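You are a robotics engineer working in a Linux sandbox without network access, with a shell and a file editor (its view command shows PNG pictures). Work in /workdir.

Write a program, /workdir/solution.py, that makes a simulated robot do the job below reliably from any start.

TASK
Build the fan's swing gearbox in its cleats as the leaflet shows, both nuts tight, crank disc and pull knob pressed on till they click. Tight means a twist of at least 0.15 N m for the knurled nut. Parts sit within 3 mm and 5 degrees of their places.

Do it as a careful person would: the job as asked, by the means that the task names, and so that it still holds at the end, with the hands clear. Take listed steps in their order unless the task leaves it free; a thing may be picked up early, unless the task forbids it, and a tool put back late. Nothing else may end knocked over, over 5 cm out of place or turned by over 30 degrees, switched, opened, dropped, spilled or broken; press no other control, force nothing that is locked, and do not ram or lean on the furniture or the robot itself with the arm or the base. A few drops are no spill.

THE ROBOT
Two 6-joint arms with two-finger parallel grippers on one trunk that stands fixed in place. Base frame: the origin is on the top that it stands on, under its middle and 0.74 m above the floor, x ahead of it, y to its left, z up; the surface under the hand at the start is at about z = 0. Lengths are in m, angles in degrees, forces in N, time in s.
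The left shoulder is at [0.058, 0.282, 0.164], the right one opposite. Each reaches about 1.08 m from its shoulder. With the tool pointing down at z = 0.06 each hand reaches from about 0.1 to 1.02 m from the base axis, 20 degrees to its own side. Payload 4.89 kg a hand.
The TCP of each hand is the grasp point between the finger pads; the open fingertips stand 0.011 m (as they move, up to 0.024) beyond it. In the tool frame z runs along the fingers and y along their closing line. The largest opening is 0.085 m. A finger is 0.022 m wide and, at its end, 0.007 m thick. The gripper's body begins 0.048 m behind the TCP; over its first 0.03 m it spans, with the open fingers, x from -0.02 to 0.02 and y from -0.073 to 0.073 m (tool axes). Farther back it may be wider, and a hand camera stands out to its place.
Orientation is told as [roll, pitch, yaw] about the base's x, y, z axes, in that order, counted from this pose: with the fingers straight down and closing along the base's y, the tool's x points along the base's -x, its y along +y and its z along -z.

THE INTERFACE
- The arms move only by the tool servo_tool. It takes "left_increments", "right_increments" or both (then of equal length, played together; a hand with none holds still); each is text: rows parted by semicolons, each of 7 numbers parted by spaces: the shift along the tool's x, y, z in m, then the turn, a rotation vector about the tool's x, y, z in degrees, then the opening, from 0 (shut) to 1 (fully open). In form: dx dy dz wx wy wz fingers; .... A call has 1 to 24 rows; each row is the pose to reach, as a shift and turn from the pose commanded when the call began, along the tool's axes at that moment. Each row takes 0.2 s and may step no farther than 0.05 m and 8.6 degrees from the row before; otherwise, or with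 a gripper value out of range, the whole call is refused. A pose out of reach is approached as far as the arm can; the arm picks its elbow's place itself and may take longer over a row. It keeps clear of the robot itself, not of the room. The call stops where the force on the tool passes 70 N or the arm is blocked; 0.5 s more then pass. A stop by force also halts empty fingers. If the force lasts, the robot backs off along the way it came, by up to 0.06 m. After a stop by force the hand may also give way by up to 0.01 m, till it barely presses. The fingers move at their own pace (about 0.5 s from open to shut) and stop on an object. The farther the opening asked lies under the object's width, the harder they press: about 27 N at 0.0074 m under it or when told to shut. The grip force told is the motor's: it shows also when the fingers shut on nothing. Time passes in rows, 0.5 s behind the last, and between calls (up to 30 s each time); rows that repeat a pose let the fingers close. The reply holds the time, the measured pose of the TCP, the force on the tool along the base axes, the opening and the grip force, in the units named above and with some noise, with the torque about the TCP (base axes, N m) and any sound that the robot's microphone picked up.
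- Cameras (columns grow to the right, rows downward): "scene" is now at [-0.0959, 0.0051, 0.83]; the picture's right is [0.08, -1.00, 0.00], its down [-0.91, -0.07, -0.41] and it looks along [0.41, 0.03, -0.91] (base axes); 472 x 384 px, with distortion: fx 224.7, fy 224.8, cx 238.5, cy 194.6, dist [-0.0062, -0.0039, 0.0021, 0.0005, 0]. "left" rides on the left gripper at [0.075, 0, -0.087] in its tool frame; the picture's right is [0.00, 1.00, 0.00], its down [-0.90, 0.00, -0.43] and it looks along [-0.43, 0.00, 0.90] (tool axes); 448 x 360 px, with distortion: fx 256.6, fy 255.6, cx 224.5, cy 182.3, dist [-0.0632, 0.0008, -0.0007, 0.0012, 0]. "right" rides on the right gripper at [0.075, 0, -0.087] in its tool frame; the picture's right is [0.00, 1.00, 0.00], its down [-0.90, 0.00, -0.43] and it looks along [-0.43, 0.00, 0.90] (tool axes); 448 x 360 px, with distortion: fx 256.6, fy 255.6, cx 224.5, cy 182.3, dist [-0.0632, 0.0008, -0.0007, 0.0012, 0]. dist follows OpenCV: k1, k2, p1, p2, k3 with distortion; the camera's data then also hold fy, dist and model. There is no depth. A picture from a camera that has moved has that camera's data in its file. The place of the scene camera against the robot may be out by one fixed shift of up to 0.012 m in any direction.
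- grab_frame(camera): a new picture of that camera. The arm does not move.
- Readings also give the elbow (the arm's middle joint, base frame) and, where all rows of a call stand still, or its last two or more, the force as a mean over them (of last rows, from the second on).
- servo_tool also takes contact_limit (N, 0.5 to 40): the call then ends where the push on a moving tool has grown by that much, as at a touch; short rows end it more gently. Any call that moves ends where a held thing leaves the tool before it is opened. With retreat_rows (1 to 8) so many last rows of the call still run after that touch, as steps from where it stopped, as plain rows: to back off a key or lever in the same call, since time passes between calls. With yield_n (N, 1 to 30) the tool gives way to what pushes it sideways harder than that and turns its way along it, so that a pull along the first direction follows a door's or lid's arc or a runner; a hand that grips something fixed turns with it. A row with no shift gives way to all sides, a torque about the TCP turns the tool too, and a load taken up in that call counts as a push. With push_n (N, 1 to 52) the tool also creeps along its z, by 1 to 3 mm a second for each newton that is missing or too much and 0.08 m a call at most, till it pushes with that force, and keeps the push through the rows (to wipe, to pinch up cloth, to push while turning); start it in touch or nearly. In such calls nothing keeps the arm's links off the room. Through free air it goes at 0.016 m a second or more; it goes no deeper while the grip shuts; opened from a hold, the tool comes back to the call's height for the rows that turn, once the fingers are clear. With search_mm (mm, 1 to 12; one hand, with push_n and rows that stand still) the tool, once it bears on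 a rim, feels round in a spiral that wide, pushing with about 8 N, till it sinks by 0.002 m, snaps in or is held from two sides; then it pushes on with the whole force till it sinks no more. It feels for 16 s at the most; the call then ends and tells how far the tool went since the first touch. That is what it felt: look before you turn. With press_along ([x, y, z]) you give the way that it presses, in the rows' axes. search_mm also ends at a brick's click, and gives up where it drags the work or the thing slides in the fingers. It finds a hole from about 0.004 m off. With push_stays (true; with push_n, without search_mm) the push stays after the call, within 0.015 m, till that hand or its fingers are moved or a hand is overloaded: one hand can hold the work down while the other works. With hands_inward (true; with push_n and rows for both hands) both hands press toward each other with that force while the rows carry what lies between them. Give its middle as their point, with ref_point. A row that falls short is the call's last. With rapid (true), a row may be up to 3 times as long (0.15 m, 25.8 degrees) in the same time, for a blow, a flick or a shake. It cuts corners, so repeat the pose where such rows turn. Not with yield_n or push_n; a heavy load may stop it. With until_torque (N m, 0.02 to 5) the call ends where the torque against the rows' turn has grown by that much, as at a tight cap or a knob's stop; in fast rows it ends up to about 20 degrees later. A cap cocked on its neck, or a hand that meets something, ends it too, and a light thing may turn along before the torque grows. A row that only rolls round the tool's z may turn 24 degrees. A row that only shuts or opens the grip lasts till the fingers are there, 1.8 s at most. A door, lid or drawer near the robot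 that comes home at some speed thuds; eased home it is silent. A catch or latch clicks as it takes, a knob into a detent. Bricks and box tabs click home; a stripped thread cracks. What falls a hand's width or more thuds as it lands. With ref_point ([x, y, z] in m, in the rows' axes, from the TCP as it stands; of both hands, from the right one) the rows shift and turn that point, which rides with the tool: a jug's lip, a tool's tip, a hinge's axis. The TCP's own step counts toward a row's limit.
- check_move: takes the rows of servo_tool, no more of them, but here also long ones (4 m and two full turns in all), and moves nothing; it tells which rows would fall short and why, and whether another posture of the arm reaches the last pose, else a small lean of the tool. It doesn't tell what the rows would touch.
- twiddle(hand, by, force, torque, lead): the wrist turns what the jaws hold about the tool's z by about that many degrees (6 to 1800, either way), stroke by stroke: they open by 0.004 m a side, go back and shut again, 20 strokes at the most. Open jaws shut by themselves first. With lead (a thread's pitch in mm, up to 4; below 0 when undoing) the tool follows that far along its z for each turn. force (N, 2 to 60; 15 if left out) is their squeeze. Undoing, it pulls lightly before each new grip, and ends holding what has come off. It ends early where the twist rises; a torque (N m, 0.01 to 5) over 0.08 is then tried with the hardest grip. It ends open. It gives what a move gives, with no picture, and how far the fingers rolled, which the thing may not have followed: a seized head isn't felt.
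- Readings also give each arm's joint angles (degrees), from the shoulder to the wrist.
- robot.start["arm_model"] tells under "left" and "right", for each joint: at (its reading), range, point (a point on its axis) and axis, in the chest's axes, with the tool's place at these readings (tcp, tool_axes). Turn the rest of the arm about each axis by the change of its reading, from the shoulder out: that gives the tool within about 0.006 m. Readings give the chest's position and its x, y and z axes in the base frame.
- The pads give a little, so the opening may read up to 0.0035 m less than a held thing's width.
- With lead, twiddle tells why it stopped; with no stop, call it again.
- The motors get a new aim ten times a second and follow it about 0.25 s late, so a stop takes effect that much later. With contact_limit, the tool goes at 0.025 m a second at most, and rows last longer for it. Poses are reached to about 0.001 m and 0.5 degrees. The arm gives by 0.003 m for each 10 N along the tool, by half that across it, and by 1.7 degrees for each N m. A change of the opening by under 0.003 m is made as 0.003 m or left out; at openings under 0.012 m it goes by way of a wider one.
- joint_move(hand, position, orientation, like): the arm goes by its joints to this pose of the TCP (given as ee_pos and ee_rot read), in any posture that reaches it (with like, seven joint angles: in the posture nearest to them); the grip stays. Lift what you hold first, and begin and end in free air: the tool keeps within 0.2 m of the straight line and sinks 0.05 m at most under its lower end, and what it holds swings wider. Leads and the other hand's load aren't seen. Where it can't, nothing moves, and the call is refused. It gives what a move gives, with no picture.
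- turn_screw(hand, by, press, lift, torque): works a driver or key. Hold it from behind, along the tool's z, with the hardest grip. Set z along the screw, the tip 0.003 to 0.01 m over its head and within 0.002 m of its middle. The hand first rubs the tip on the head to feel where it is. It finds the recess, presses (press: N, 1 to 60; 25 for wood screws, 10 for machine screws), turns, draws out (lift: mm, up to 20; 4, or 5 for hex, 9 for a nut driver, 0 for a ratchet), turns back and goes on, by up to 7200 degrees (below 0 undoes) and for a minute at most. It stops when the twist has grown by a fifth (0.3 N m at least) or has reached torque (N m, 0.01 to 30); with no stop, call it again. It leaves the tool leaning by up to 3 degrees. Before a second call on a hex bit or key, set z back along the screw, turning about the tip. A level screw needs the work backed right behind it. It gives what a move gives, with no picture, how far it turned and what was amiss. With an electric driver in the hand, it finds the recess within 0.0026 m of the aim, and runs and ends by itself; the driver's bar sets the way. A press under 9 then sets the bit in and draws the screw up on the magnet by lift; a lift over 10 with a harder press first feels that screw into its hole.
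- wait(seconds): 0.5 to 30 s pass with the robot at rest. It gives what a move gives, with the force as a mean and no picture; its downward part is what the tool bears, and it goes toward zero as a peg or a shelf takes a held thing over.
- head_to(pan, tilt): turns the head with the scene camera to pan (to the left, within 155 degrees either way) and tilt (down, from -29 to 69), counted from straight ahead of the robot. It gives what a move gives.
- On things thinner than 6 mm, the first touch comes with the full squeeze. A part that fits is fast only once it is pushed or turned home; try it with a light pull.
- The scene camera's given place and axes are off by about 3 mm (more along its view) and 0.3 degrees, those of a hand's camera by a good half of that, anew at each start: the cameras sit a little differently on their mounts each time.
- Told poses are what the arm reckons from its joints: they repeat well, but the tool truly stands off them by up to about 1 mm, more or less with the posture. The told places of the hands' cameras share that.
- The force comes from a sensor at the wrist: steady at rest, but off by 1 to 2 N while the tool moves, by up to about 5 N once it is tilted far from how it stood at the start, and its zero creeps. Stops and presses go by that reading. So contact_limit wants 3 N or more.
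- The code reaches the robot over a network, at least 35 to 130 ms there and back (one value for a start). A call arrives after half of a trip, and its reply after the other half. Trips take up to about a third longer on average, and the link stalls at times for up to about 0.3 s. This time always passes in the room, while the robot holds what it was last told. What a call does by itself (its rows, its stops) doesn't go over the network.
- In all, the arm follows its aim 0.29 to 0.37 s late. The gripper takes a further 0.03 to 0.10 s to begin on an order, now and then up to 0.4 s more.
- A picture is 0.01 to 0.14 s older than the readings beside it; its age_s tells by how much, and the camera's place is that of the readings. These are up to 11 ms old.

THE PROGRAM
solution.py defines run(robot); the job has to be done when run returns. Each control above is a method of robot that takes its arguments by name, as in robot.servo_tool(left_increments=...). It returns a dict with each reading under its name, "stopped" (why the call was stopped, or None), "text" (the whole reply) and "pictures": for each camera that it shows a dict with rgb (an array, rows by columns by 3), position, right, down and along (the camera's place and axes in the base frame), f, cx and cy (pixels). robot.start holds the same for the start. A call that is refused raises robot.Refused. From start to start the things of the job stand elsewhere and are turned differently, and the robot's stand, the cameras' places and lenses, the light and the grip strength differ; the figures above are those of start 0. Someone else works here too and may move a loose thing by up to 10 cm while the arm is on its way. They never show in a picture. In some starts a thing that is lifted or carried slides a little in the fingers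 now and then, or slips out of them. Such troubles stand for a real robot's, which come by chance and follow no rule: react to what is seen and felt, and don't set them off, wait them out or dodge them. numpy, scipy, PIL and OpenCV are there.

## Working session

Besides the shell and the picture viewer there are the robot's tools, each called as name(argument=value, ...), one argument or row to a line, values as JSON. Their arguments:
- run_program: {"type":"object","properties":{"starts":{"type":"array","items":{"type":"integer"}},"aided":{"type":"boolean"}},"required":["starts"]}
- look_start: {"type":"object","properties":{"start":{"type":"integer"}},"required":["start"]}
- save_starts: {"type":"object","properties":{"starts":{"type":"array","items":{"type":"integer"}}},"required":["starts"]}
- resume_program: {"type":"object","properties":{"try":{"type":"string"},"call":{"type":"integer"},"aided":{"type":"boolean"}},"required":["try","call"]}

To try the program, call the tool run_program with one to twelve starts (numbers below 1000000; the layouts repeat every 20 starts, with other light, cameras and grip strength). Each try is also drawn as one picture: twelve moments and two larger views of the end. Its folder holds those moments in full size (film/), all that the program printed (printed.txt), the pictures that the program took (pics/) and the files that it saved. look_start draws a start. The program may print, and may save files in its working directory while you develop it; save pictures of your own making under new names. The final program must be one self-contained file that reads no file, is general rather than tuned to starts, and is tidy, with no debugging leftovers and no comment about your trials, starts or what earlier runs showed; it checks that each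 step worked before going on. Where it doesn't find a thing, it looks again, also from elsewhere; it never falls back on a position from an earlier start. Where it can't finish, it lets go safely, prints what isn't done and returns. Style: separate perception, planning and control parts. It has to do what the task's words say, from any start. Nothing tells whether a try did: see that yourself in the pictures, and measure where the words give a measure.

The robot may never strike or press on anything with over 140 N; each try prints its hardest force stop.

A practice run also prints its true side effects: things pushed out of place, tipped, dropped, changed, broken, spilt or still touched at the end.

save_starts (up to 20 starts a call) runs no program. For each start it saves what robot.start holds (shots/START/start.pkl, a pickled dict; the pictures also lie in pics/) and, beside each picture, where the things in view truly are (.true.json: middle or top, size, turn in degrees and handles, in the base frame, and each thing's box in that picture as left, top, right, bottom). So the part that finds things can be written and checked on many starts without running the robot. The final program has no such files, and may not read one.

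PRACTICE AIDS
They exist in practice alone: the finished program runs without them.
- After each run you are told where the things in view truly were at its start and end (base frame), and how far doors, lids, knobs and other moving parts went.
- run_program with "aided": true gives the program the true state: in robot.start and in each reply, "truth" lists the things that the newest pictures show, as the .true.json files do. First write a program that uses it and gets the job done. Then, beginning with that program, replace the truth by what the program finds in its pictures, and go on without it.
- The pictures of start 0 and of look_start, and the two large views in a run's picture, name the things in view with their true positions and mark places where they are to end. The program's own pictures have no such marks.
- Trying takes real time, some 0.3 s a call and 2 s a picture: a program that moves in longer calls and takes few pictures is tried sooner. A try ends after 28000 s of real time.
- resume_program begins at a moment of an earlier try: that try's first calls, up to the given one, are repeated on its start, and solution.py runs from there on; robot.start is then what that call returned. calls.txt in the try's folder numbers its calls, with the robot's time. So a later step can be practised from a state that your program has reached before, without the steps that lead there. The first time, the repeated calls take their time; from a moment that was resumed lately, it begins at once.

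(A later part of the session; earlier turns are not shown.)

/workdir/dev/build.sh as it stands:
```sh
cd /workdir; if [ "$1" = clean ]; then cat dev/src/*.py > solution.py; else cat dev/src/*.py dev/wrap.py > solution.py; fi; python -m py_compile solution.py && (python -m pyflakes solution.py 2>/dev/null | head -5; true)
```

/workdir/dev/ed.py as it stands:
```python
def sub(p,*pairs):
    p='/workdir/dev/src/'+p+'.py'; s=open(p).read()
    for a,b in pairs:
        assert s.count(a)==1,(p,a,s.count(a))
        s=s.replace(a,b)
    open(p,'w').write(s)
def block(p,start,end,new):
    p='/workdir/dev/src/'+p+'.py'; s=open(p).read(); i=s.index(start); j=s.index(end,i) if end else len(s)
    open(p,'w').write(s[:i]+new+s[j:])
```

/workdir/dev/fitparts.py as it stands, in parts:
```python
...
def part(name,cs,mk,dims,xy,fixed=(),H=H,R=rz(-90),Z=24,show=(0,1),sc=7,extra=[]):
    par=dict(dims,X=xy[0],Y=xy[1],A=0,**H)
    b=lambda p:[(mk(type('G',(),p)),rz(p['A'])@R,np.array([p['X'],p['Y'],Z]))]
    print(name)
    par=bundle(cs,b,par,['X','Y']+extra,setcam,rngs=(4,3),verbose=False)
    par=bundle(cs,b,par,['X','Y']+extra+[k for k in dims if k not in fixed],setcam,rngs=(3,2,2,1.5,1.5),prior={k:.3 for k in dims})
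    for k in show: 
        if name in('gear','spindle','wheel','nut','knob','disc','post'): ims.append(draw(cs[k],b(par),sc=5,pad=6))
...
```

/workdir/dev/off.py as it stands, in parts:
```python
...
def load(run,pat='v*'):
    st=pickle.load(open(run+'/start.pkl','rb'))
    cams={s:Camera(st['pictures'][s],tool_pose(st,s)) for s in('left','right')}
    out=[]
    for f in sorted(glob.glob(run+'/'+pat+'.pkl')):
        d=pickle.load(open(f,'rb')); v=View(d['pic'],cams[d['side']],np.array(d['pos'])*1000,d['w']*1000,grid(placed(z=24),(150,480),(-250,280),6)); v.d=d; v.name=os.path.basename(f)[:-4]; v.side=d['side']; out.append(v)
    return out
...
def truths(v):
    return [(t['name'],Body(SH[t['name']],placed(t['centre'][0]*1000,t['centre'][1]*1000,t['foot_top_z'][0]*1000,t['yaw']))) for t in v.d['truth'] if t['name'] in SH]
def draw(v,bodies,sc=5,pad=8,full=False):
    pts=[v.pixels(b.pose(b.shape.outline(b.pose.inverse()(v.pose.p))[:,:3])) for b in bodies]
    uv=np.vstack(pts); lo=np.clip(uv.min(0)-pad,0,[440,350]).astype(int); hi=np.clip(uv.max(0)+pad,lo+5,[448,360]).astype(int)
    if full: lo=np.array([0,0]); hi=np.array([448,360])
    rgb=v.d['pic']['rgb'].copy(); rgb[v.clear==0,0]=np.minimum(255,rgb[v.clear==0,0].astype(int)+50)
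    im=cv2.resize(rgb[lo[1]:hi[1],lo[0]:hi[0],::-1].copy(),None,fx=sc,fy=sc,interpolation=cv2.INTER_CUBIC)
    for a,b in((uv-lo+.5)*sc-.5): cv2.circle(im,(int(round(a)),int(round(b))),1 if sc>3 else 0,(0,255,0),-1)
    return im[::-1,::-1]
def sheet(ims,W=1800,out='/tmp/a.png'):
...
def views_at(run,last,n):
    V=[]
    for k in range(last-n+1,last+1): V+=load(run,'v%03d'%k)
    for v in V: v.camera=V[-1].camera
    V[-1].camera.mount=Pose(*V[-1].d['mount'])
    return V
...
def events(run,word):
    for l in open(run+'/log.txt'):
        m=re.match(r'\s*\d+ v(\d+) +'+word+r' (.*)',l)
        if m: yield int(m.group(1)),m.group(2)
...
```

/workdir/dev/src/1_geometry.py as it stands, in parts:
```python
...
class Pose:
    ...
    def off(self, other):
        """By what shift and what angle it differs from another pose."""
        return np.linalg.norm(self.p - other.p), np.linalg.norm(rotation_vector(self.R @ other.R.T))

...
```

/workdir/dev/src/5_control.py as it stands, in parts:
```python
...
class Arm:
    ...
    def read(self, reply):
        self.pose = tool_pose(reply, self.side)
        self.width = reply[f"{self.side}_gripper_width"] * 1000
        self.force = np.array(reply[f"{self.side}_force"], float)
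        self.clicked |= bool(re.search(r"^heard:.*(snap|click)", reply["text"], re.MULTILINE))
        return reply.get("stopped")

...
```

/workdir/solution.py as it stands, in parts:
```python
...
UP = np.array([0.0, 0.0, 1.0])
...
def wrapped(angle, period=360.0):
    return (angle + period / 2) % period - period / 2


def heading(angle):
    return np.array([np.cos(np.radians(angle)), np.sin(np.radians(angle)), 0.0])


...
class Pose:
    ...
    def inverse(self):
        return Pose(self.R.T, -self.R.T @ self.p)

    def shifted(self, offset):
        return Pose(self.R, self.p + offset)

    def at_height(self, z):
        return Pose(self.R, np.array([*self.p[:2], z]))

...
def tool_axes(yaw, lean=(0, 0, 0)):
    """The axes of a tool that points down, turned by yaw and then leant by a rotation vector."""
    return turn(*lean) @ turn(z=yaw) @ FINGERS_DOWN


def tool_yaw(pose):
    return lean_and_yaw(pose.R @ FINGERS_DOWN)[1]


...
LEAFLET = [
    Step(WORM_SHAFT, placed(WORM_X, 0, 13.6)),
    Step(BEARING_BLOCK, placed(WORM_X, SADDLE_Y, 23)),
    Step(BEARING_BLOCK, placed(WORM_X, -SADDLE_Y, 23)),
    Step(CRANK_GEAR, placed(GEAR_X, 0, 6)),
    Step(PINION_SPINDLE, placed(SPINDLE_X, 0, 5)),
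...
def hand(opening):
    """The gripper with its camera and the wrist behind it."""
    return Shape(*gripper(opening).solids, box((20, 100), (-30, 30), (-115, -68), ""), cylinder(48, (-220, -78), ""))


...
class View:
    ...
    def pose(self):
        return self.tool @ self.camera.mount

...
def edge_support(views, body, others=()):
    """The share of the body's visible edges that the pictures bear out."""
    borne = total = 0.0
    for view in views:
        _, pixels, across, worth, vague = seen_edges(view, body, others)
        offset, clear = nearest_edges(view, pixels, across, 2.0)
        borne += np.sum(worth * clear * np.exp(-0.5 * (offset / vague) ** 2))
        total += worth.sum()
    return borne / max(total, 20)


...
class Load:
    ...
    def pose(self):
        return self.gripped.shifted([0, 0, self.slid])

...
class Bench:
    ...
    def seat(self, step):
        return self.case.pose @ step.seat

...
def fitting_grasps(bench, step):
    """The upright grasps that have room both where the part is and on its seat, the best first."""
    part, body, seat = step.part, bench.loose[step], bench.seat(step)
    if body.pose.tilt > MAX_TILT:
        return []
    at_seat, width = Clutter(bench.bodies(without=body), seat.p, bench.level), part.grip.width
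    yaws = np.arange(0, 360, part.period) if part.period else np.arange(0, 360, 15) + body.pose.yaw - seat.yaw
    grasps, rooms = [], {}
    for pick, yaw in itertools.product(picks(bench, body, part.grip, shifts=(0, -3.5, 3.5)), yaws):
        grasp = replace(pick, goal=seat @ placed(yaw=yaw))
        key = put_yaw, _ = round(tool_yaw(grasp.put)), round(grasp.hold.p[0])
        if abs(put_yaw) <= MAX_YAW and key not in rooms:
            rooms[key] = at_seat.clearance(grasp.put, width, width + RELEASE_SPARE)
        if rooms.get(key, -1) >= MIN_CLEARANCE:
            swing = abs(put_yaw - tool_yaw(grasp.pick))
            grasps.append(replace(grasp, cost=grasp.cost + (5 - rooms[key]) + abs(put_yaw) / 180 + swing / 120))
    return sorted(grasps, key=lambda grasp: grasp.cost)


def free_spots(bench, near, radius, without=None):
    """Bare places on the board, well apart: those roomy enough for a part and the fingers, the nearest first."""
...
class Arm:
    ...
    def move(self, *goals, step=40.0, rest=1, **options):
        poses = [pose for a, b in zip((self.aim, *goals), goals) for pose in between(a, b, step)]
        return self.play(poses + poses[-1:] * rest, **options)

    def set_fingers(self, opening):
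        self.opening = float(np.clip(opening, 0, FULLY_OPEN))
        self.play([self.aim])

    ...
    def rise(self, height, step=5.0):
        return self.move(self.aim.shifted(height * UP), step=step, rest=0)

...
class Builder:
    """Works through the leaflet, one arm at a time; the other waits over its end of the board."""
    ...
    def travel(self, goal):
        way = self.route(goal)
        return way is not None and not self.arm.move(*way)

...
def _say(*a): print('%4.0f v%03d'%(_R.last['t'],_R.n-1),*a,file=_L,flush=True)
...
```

View /tmp/a.png

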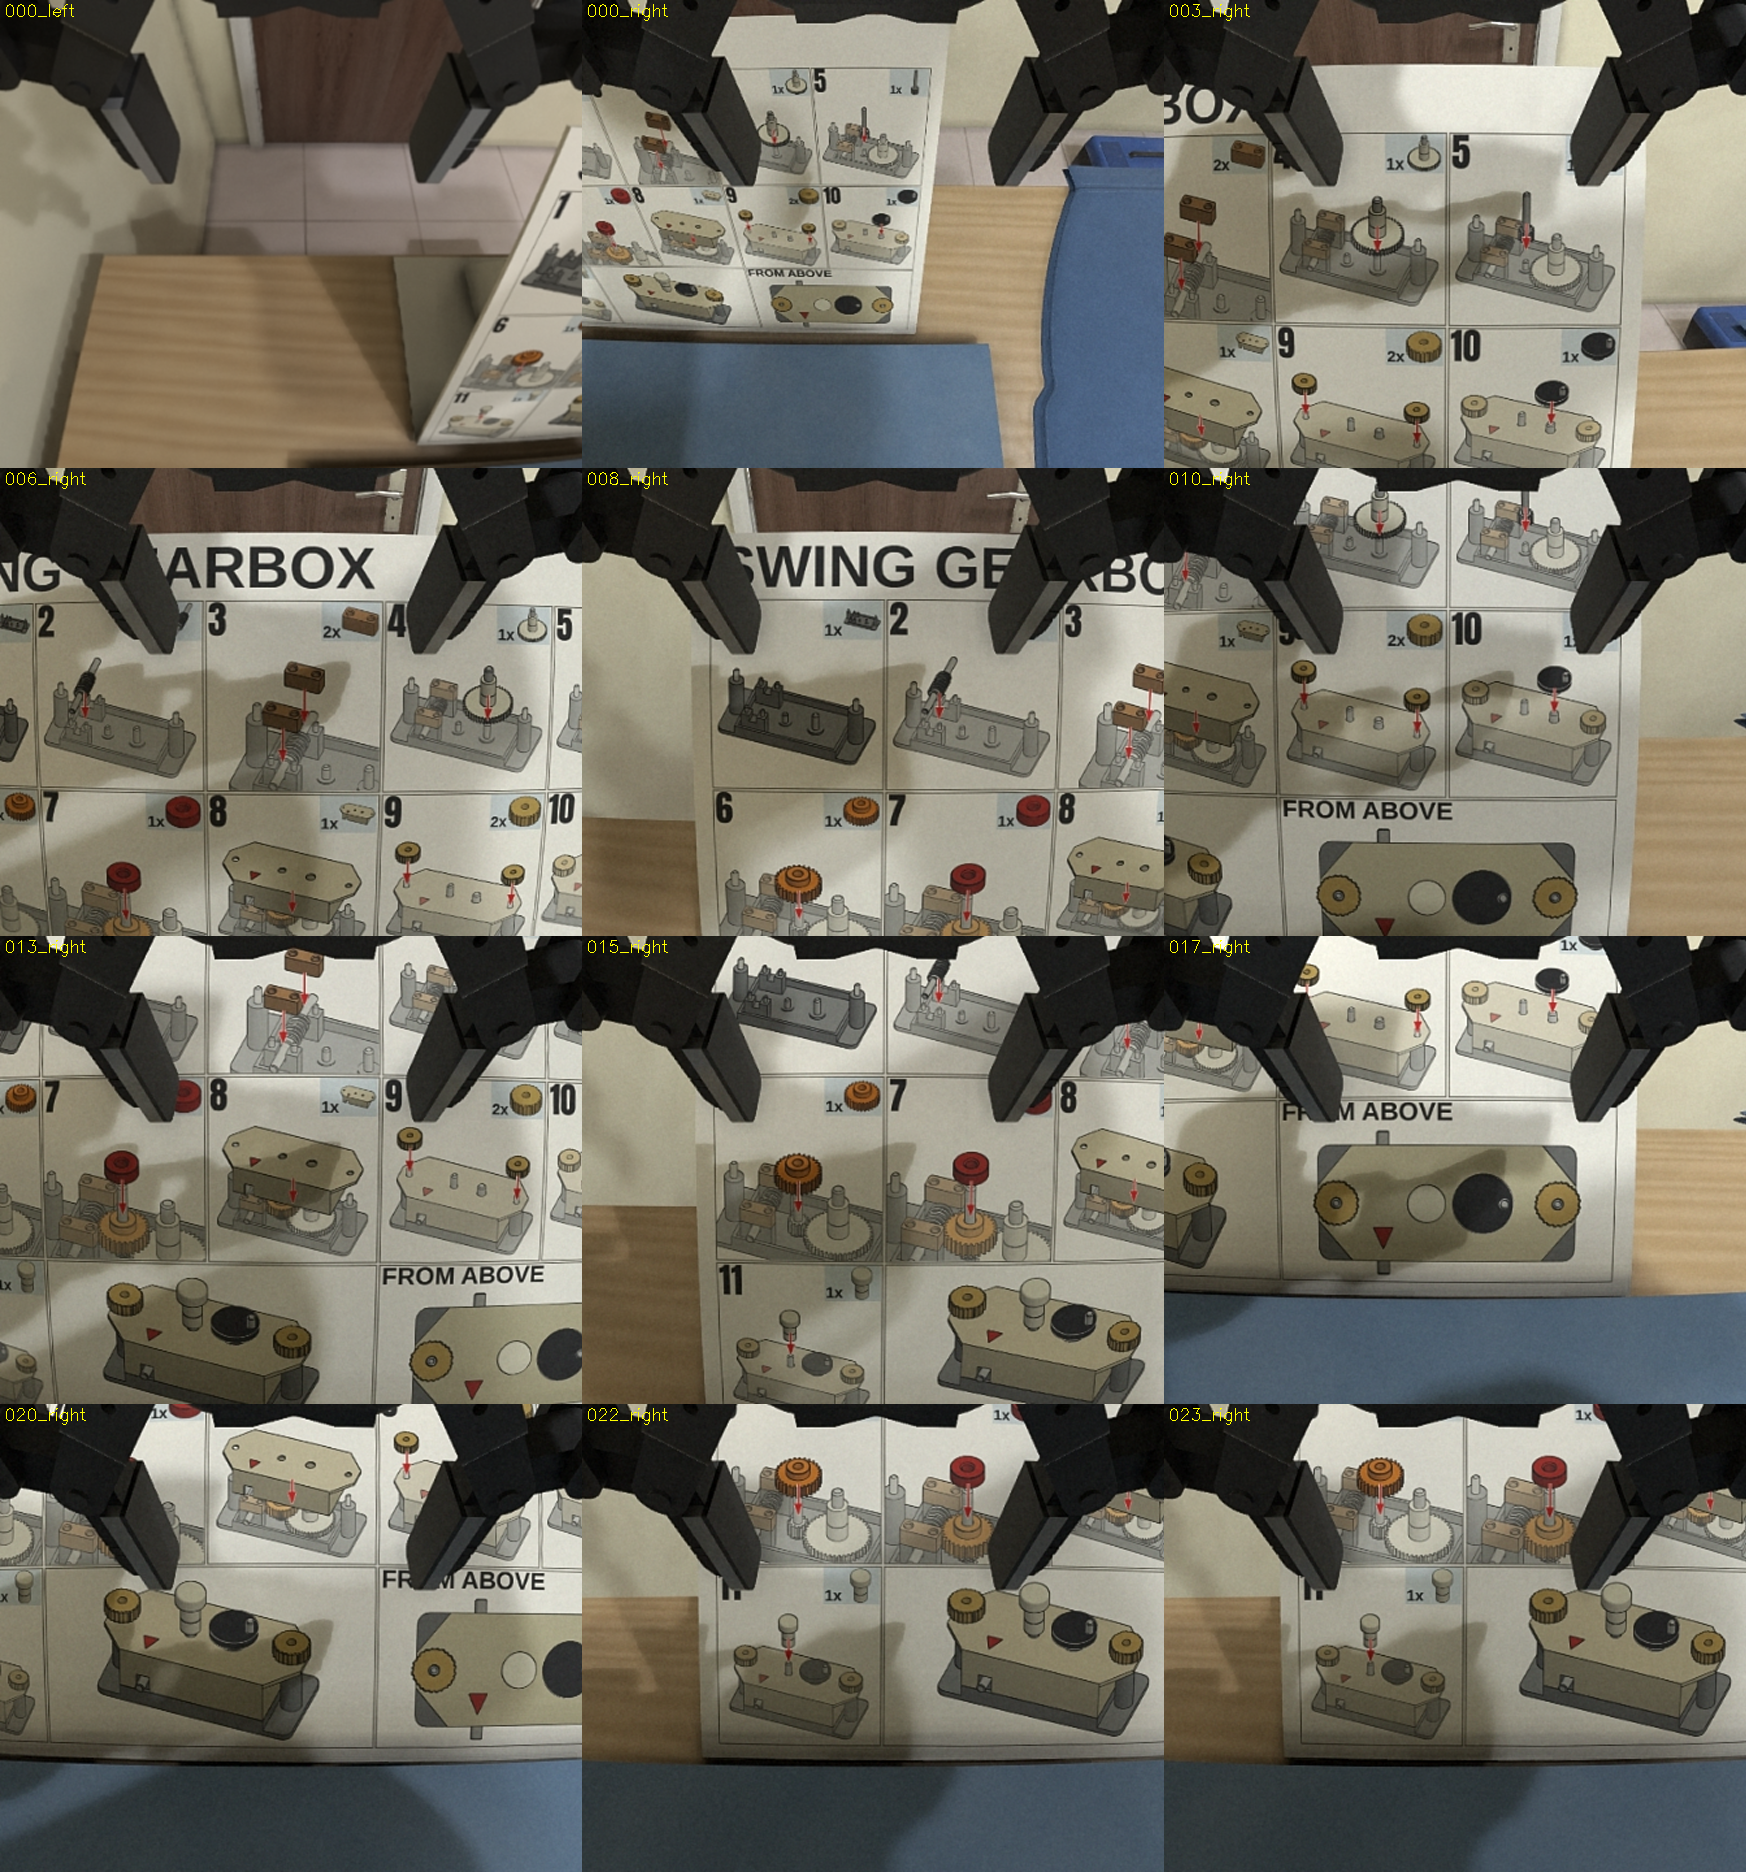

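```bash
cd /workdir && cat > /tmp/w.py <<'E'
exec(open('/workdir/dev/off.py').read())
ims=[]
for f,(x0,y0,x1,y1) in(('006',(20,130,110,220)),('008',(235,130,325,220)),('006',(170,140,290,250)),('013',(170,20,290,110))):
    im=cv2.imread('runs/003_start0/pics/%s_right.png'%f)[::-1,::-1][y0:y1,x0:x1]; ims.append(cv2.resize(im,None,fx=4.2,fy=4.2,interpolation=cv2.INTER_CUBIC))
for run in('runs/020_start4','runs/020_start14','runs/020_start11'):
    k=[k for k,x in events(run,'take')][0]
    for kk in(k-2,k+1,k+4):
        v=views_at(run,kk,1)[0]; b=[b for n,b in truths(v) if n=='worm shaft'][0]
        ims.append(draw(v,[b],sc=4 if kk!=k+1 else 2.5,pad=12))
sheet(ims)
E
python /tmp/w.py
```

```text
(no output)
```

View /tmp/a.png

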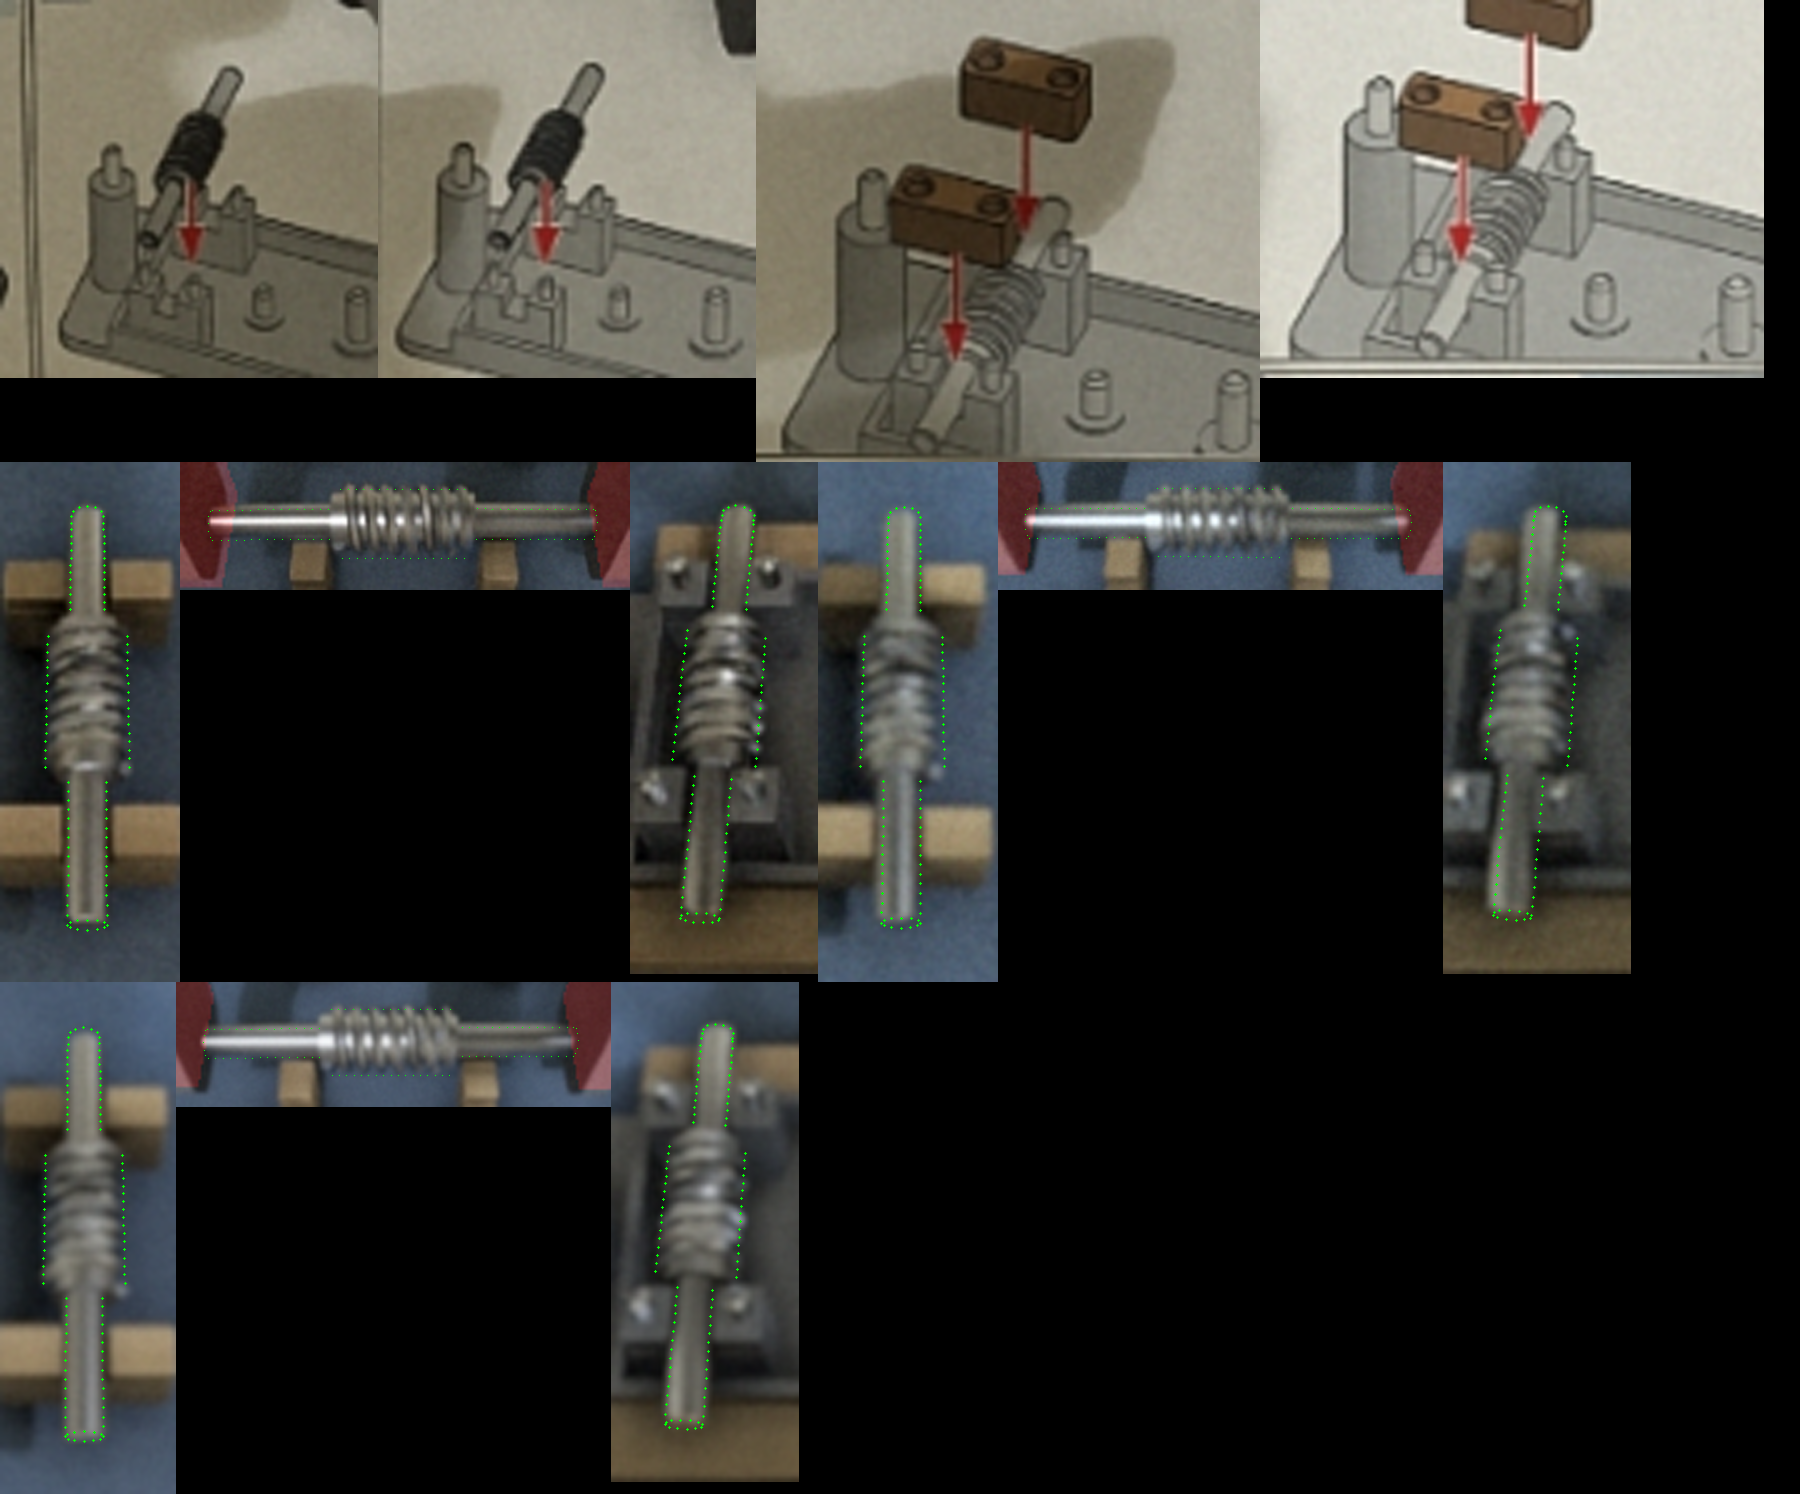

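```bash
cd /workdir && python - <<'E'
exec(open('dev/ed.py').read())
sub('4_planning',
('''    """The upright grasps that have room both where the part is and on its seat, the best first."""''',
'''    """The upright grasps that have room both where the part is and on its seat, the best first.

    A part that would fit either way round stays the way round that it is laid out.
    """'''),
("""    yaws = np.arange(0, 360, part.period) if part.period else np.arange(0, 360, 15) + body.pose.yaw - seat.yaw
""","""    lies = body.pose.yaw - seat.yaw
    yaws = [lies - wrapped(lies, part.period)] if part.period else lies + np.arange(0, 360, 15)
"""),
("abs(put_yaw) / 180 + swing / 120","abs(put_yaw) / 180 + swing / 40"))
import pickle
F={round(pickle.load(open('shots/%d/start.pkl'%s,'rb'))['pictures']['left']['f'],2):s for s in range(20)}
print(len(F))
open('dev/inject.py','w').write('''
# ---- development only: drops parts on purpose
_F=%r
_PLAN=eval(%r)
_done=set()
_lower=Builder.lower
def _inj(s,st,goal):
    plan=_PLAN.get(_F.get(round(_R.start['pictures']['left']['f'],2)),{}); i=LEAFLET.index(st)
    if i in plan and i not in _done:
        _done.add(i); a=s.arm; lean=plan[i]; here=a.aim; there=goal@s.held.pose.inverse()
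        if lean==0:
            z=s.floor-(here@s.held.pose).p[2]+here.p[2]; d=(there.p-here.p)*[1,1,0]; f=np.clip(1-110/np.linalg.norm(d),0.05,0.5)
            a.move(here.at_height(z),here.at_height(z).shifted(d*f*.5),rest=0); a.opening=min(85,a.width+12); a.move(here.at_height(z).shifted(d*f),step=12)
        else:
            spot=free_spots(s.bench,s.bench.case.pose.p+[130,a.sign*110,0],45)[0]
            ax=tool_axes(tool_yaw(here),heading(tool_yaw(here)+90)*-lean); t=Pose(ax,spot)
            low=min(t(hand(round(a.width+12)).corners)[:,2].min(),(t@s.held.pose)(s.held.shape.corners)[:,2].min())
            t=t.shifted((spot[2]+8-low)*UP); t=t.shifted((spot-(t@s.held.pose).p)*[1,1,0])
            if s.travel(t): a.set_fingers(a.width+12); a.rise(60,step=20)
            else: _say('inject: no way')
        _say('INJECTED',st.part.name,lean)
    return _lower(s,st,goal)
Builder.lower=_inj
'''%(F,'''{2:dict.fromkeys(range(12),0),5:dict.fromkeys(range(1,12),0),7:dict.fromkeys(range(3,12),0),8:dict.fromkeys(range(5,12),0),
9:{4:45,11:45},10:{1:60,8:50},12:{2:-60,10:50},13:{5:70,11:-50},14:{6:70,9:-60},15:{3:60,10:-50}}'''))
E
sh dev/build.sh && cat dev/inject.py >> solution.py && python -m py_compile solution.py
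```

```text
1
```

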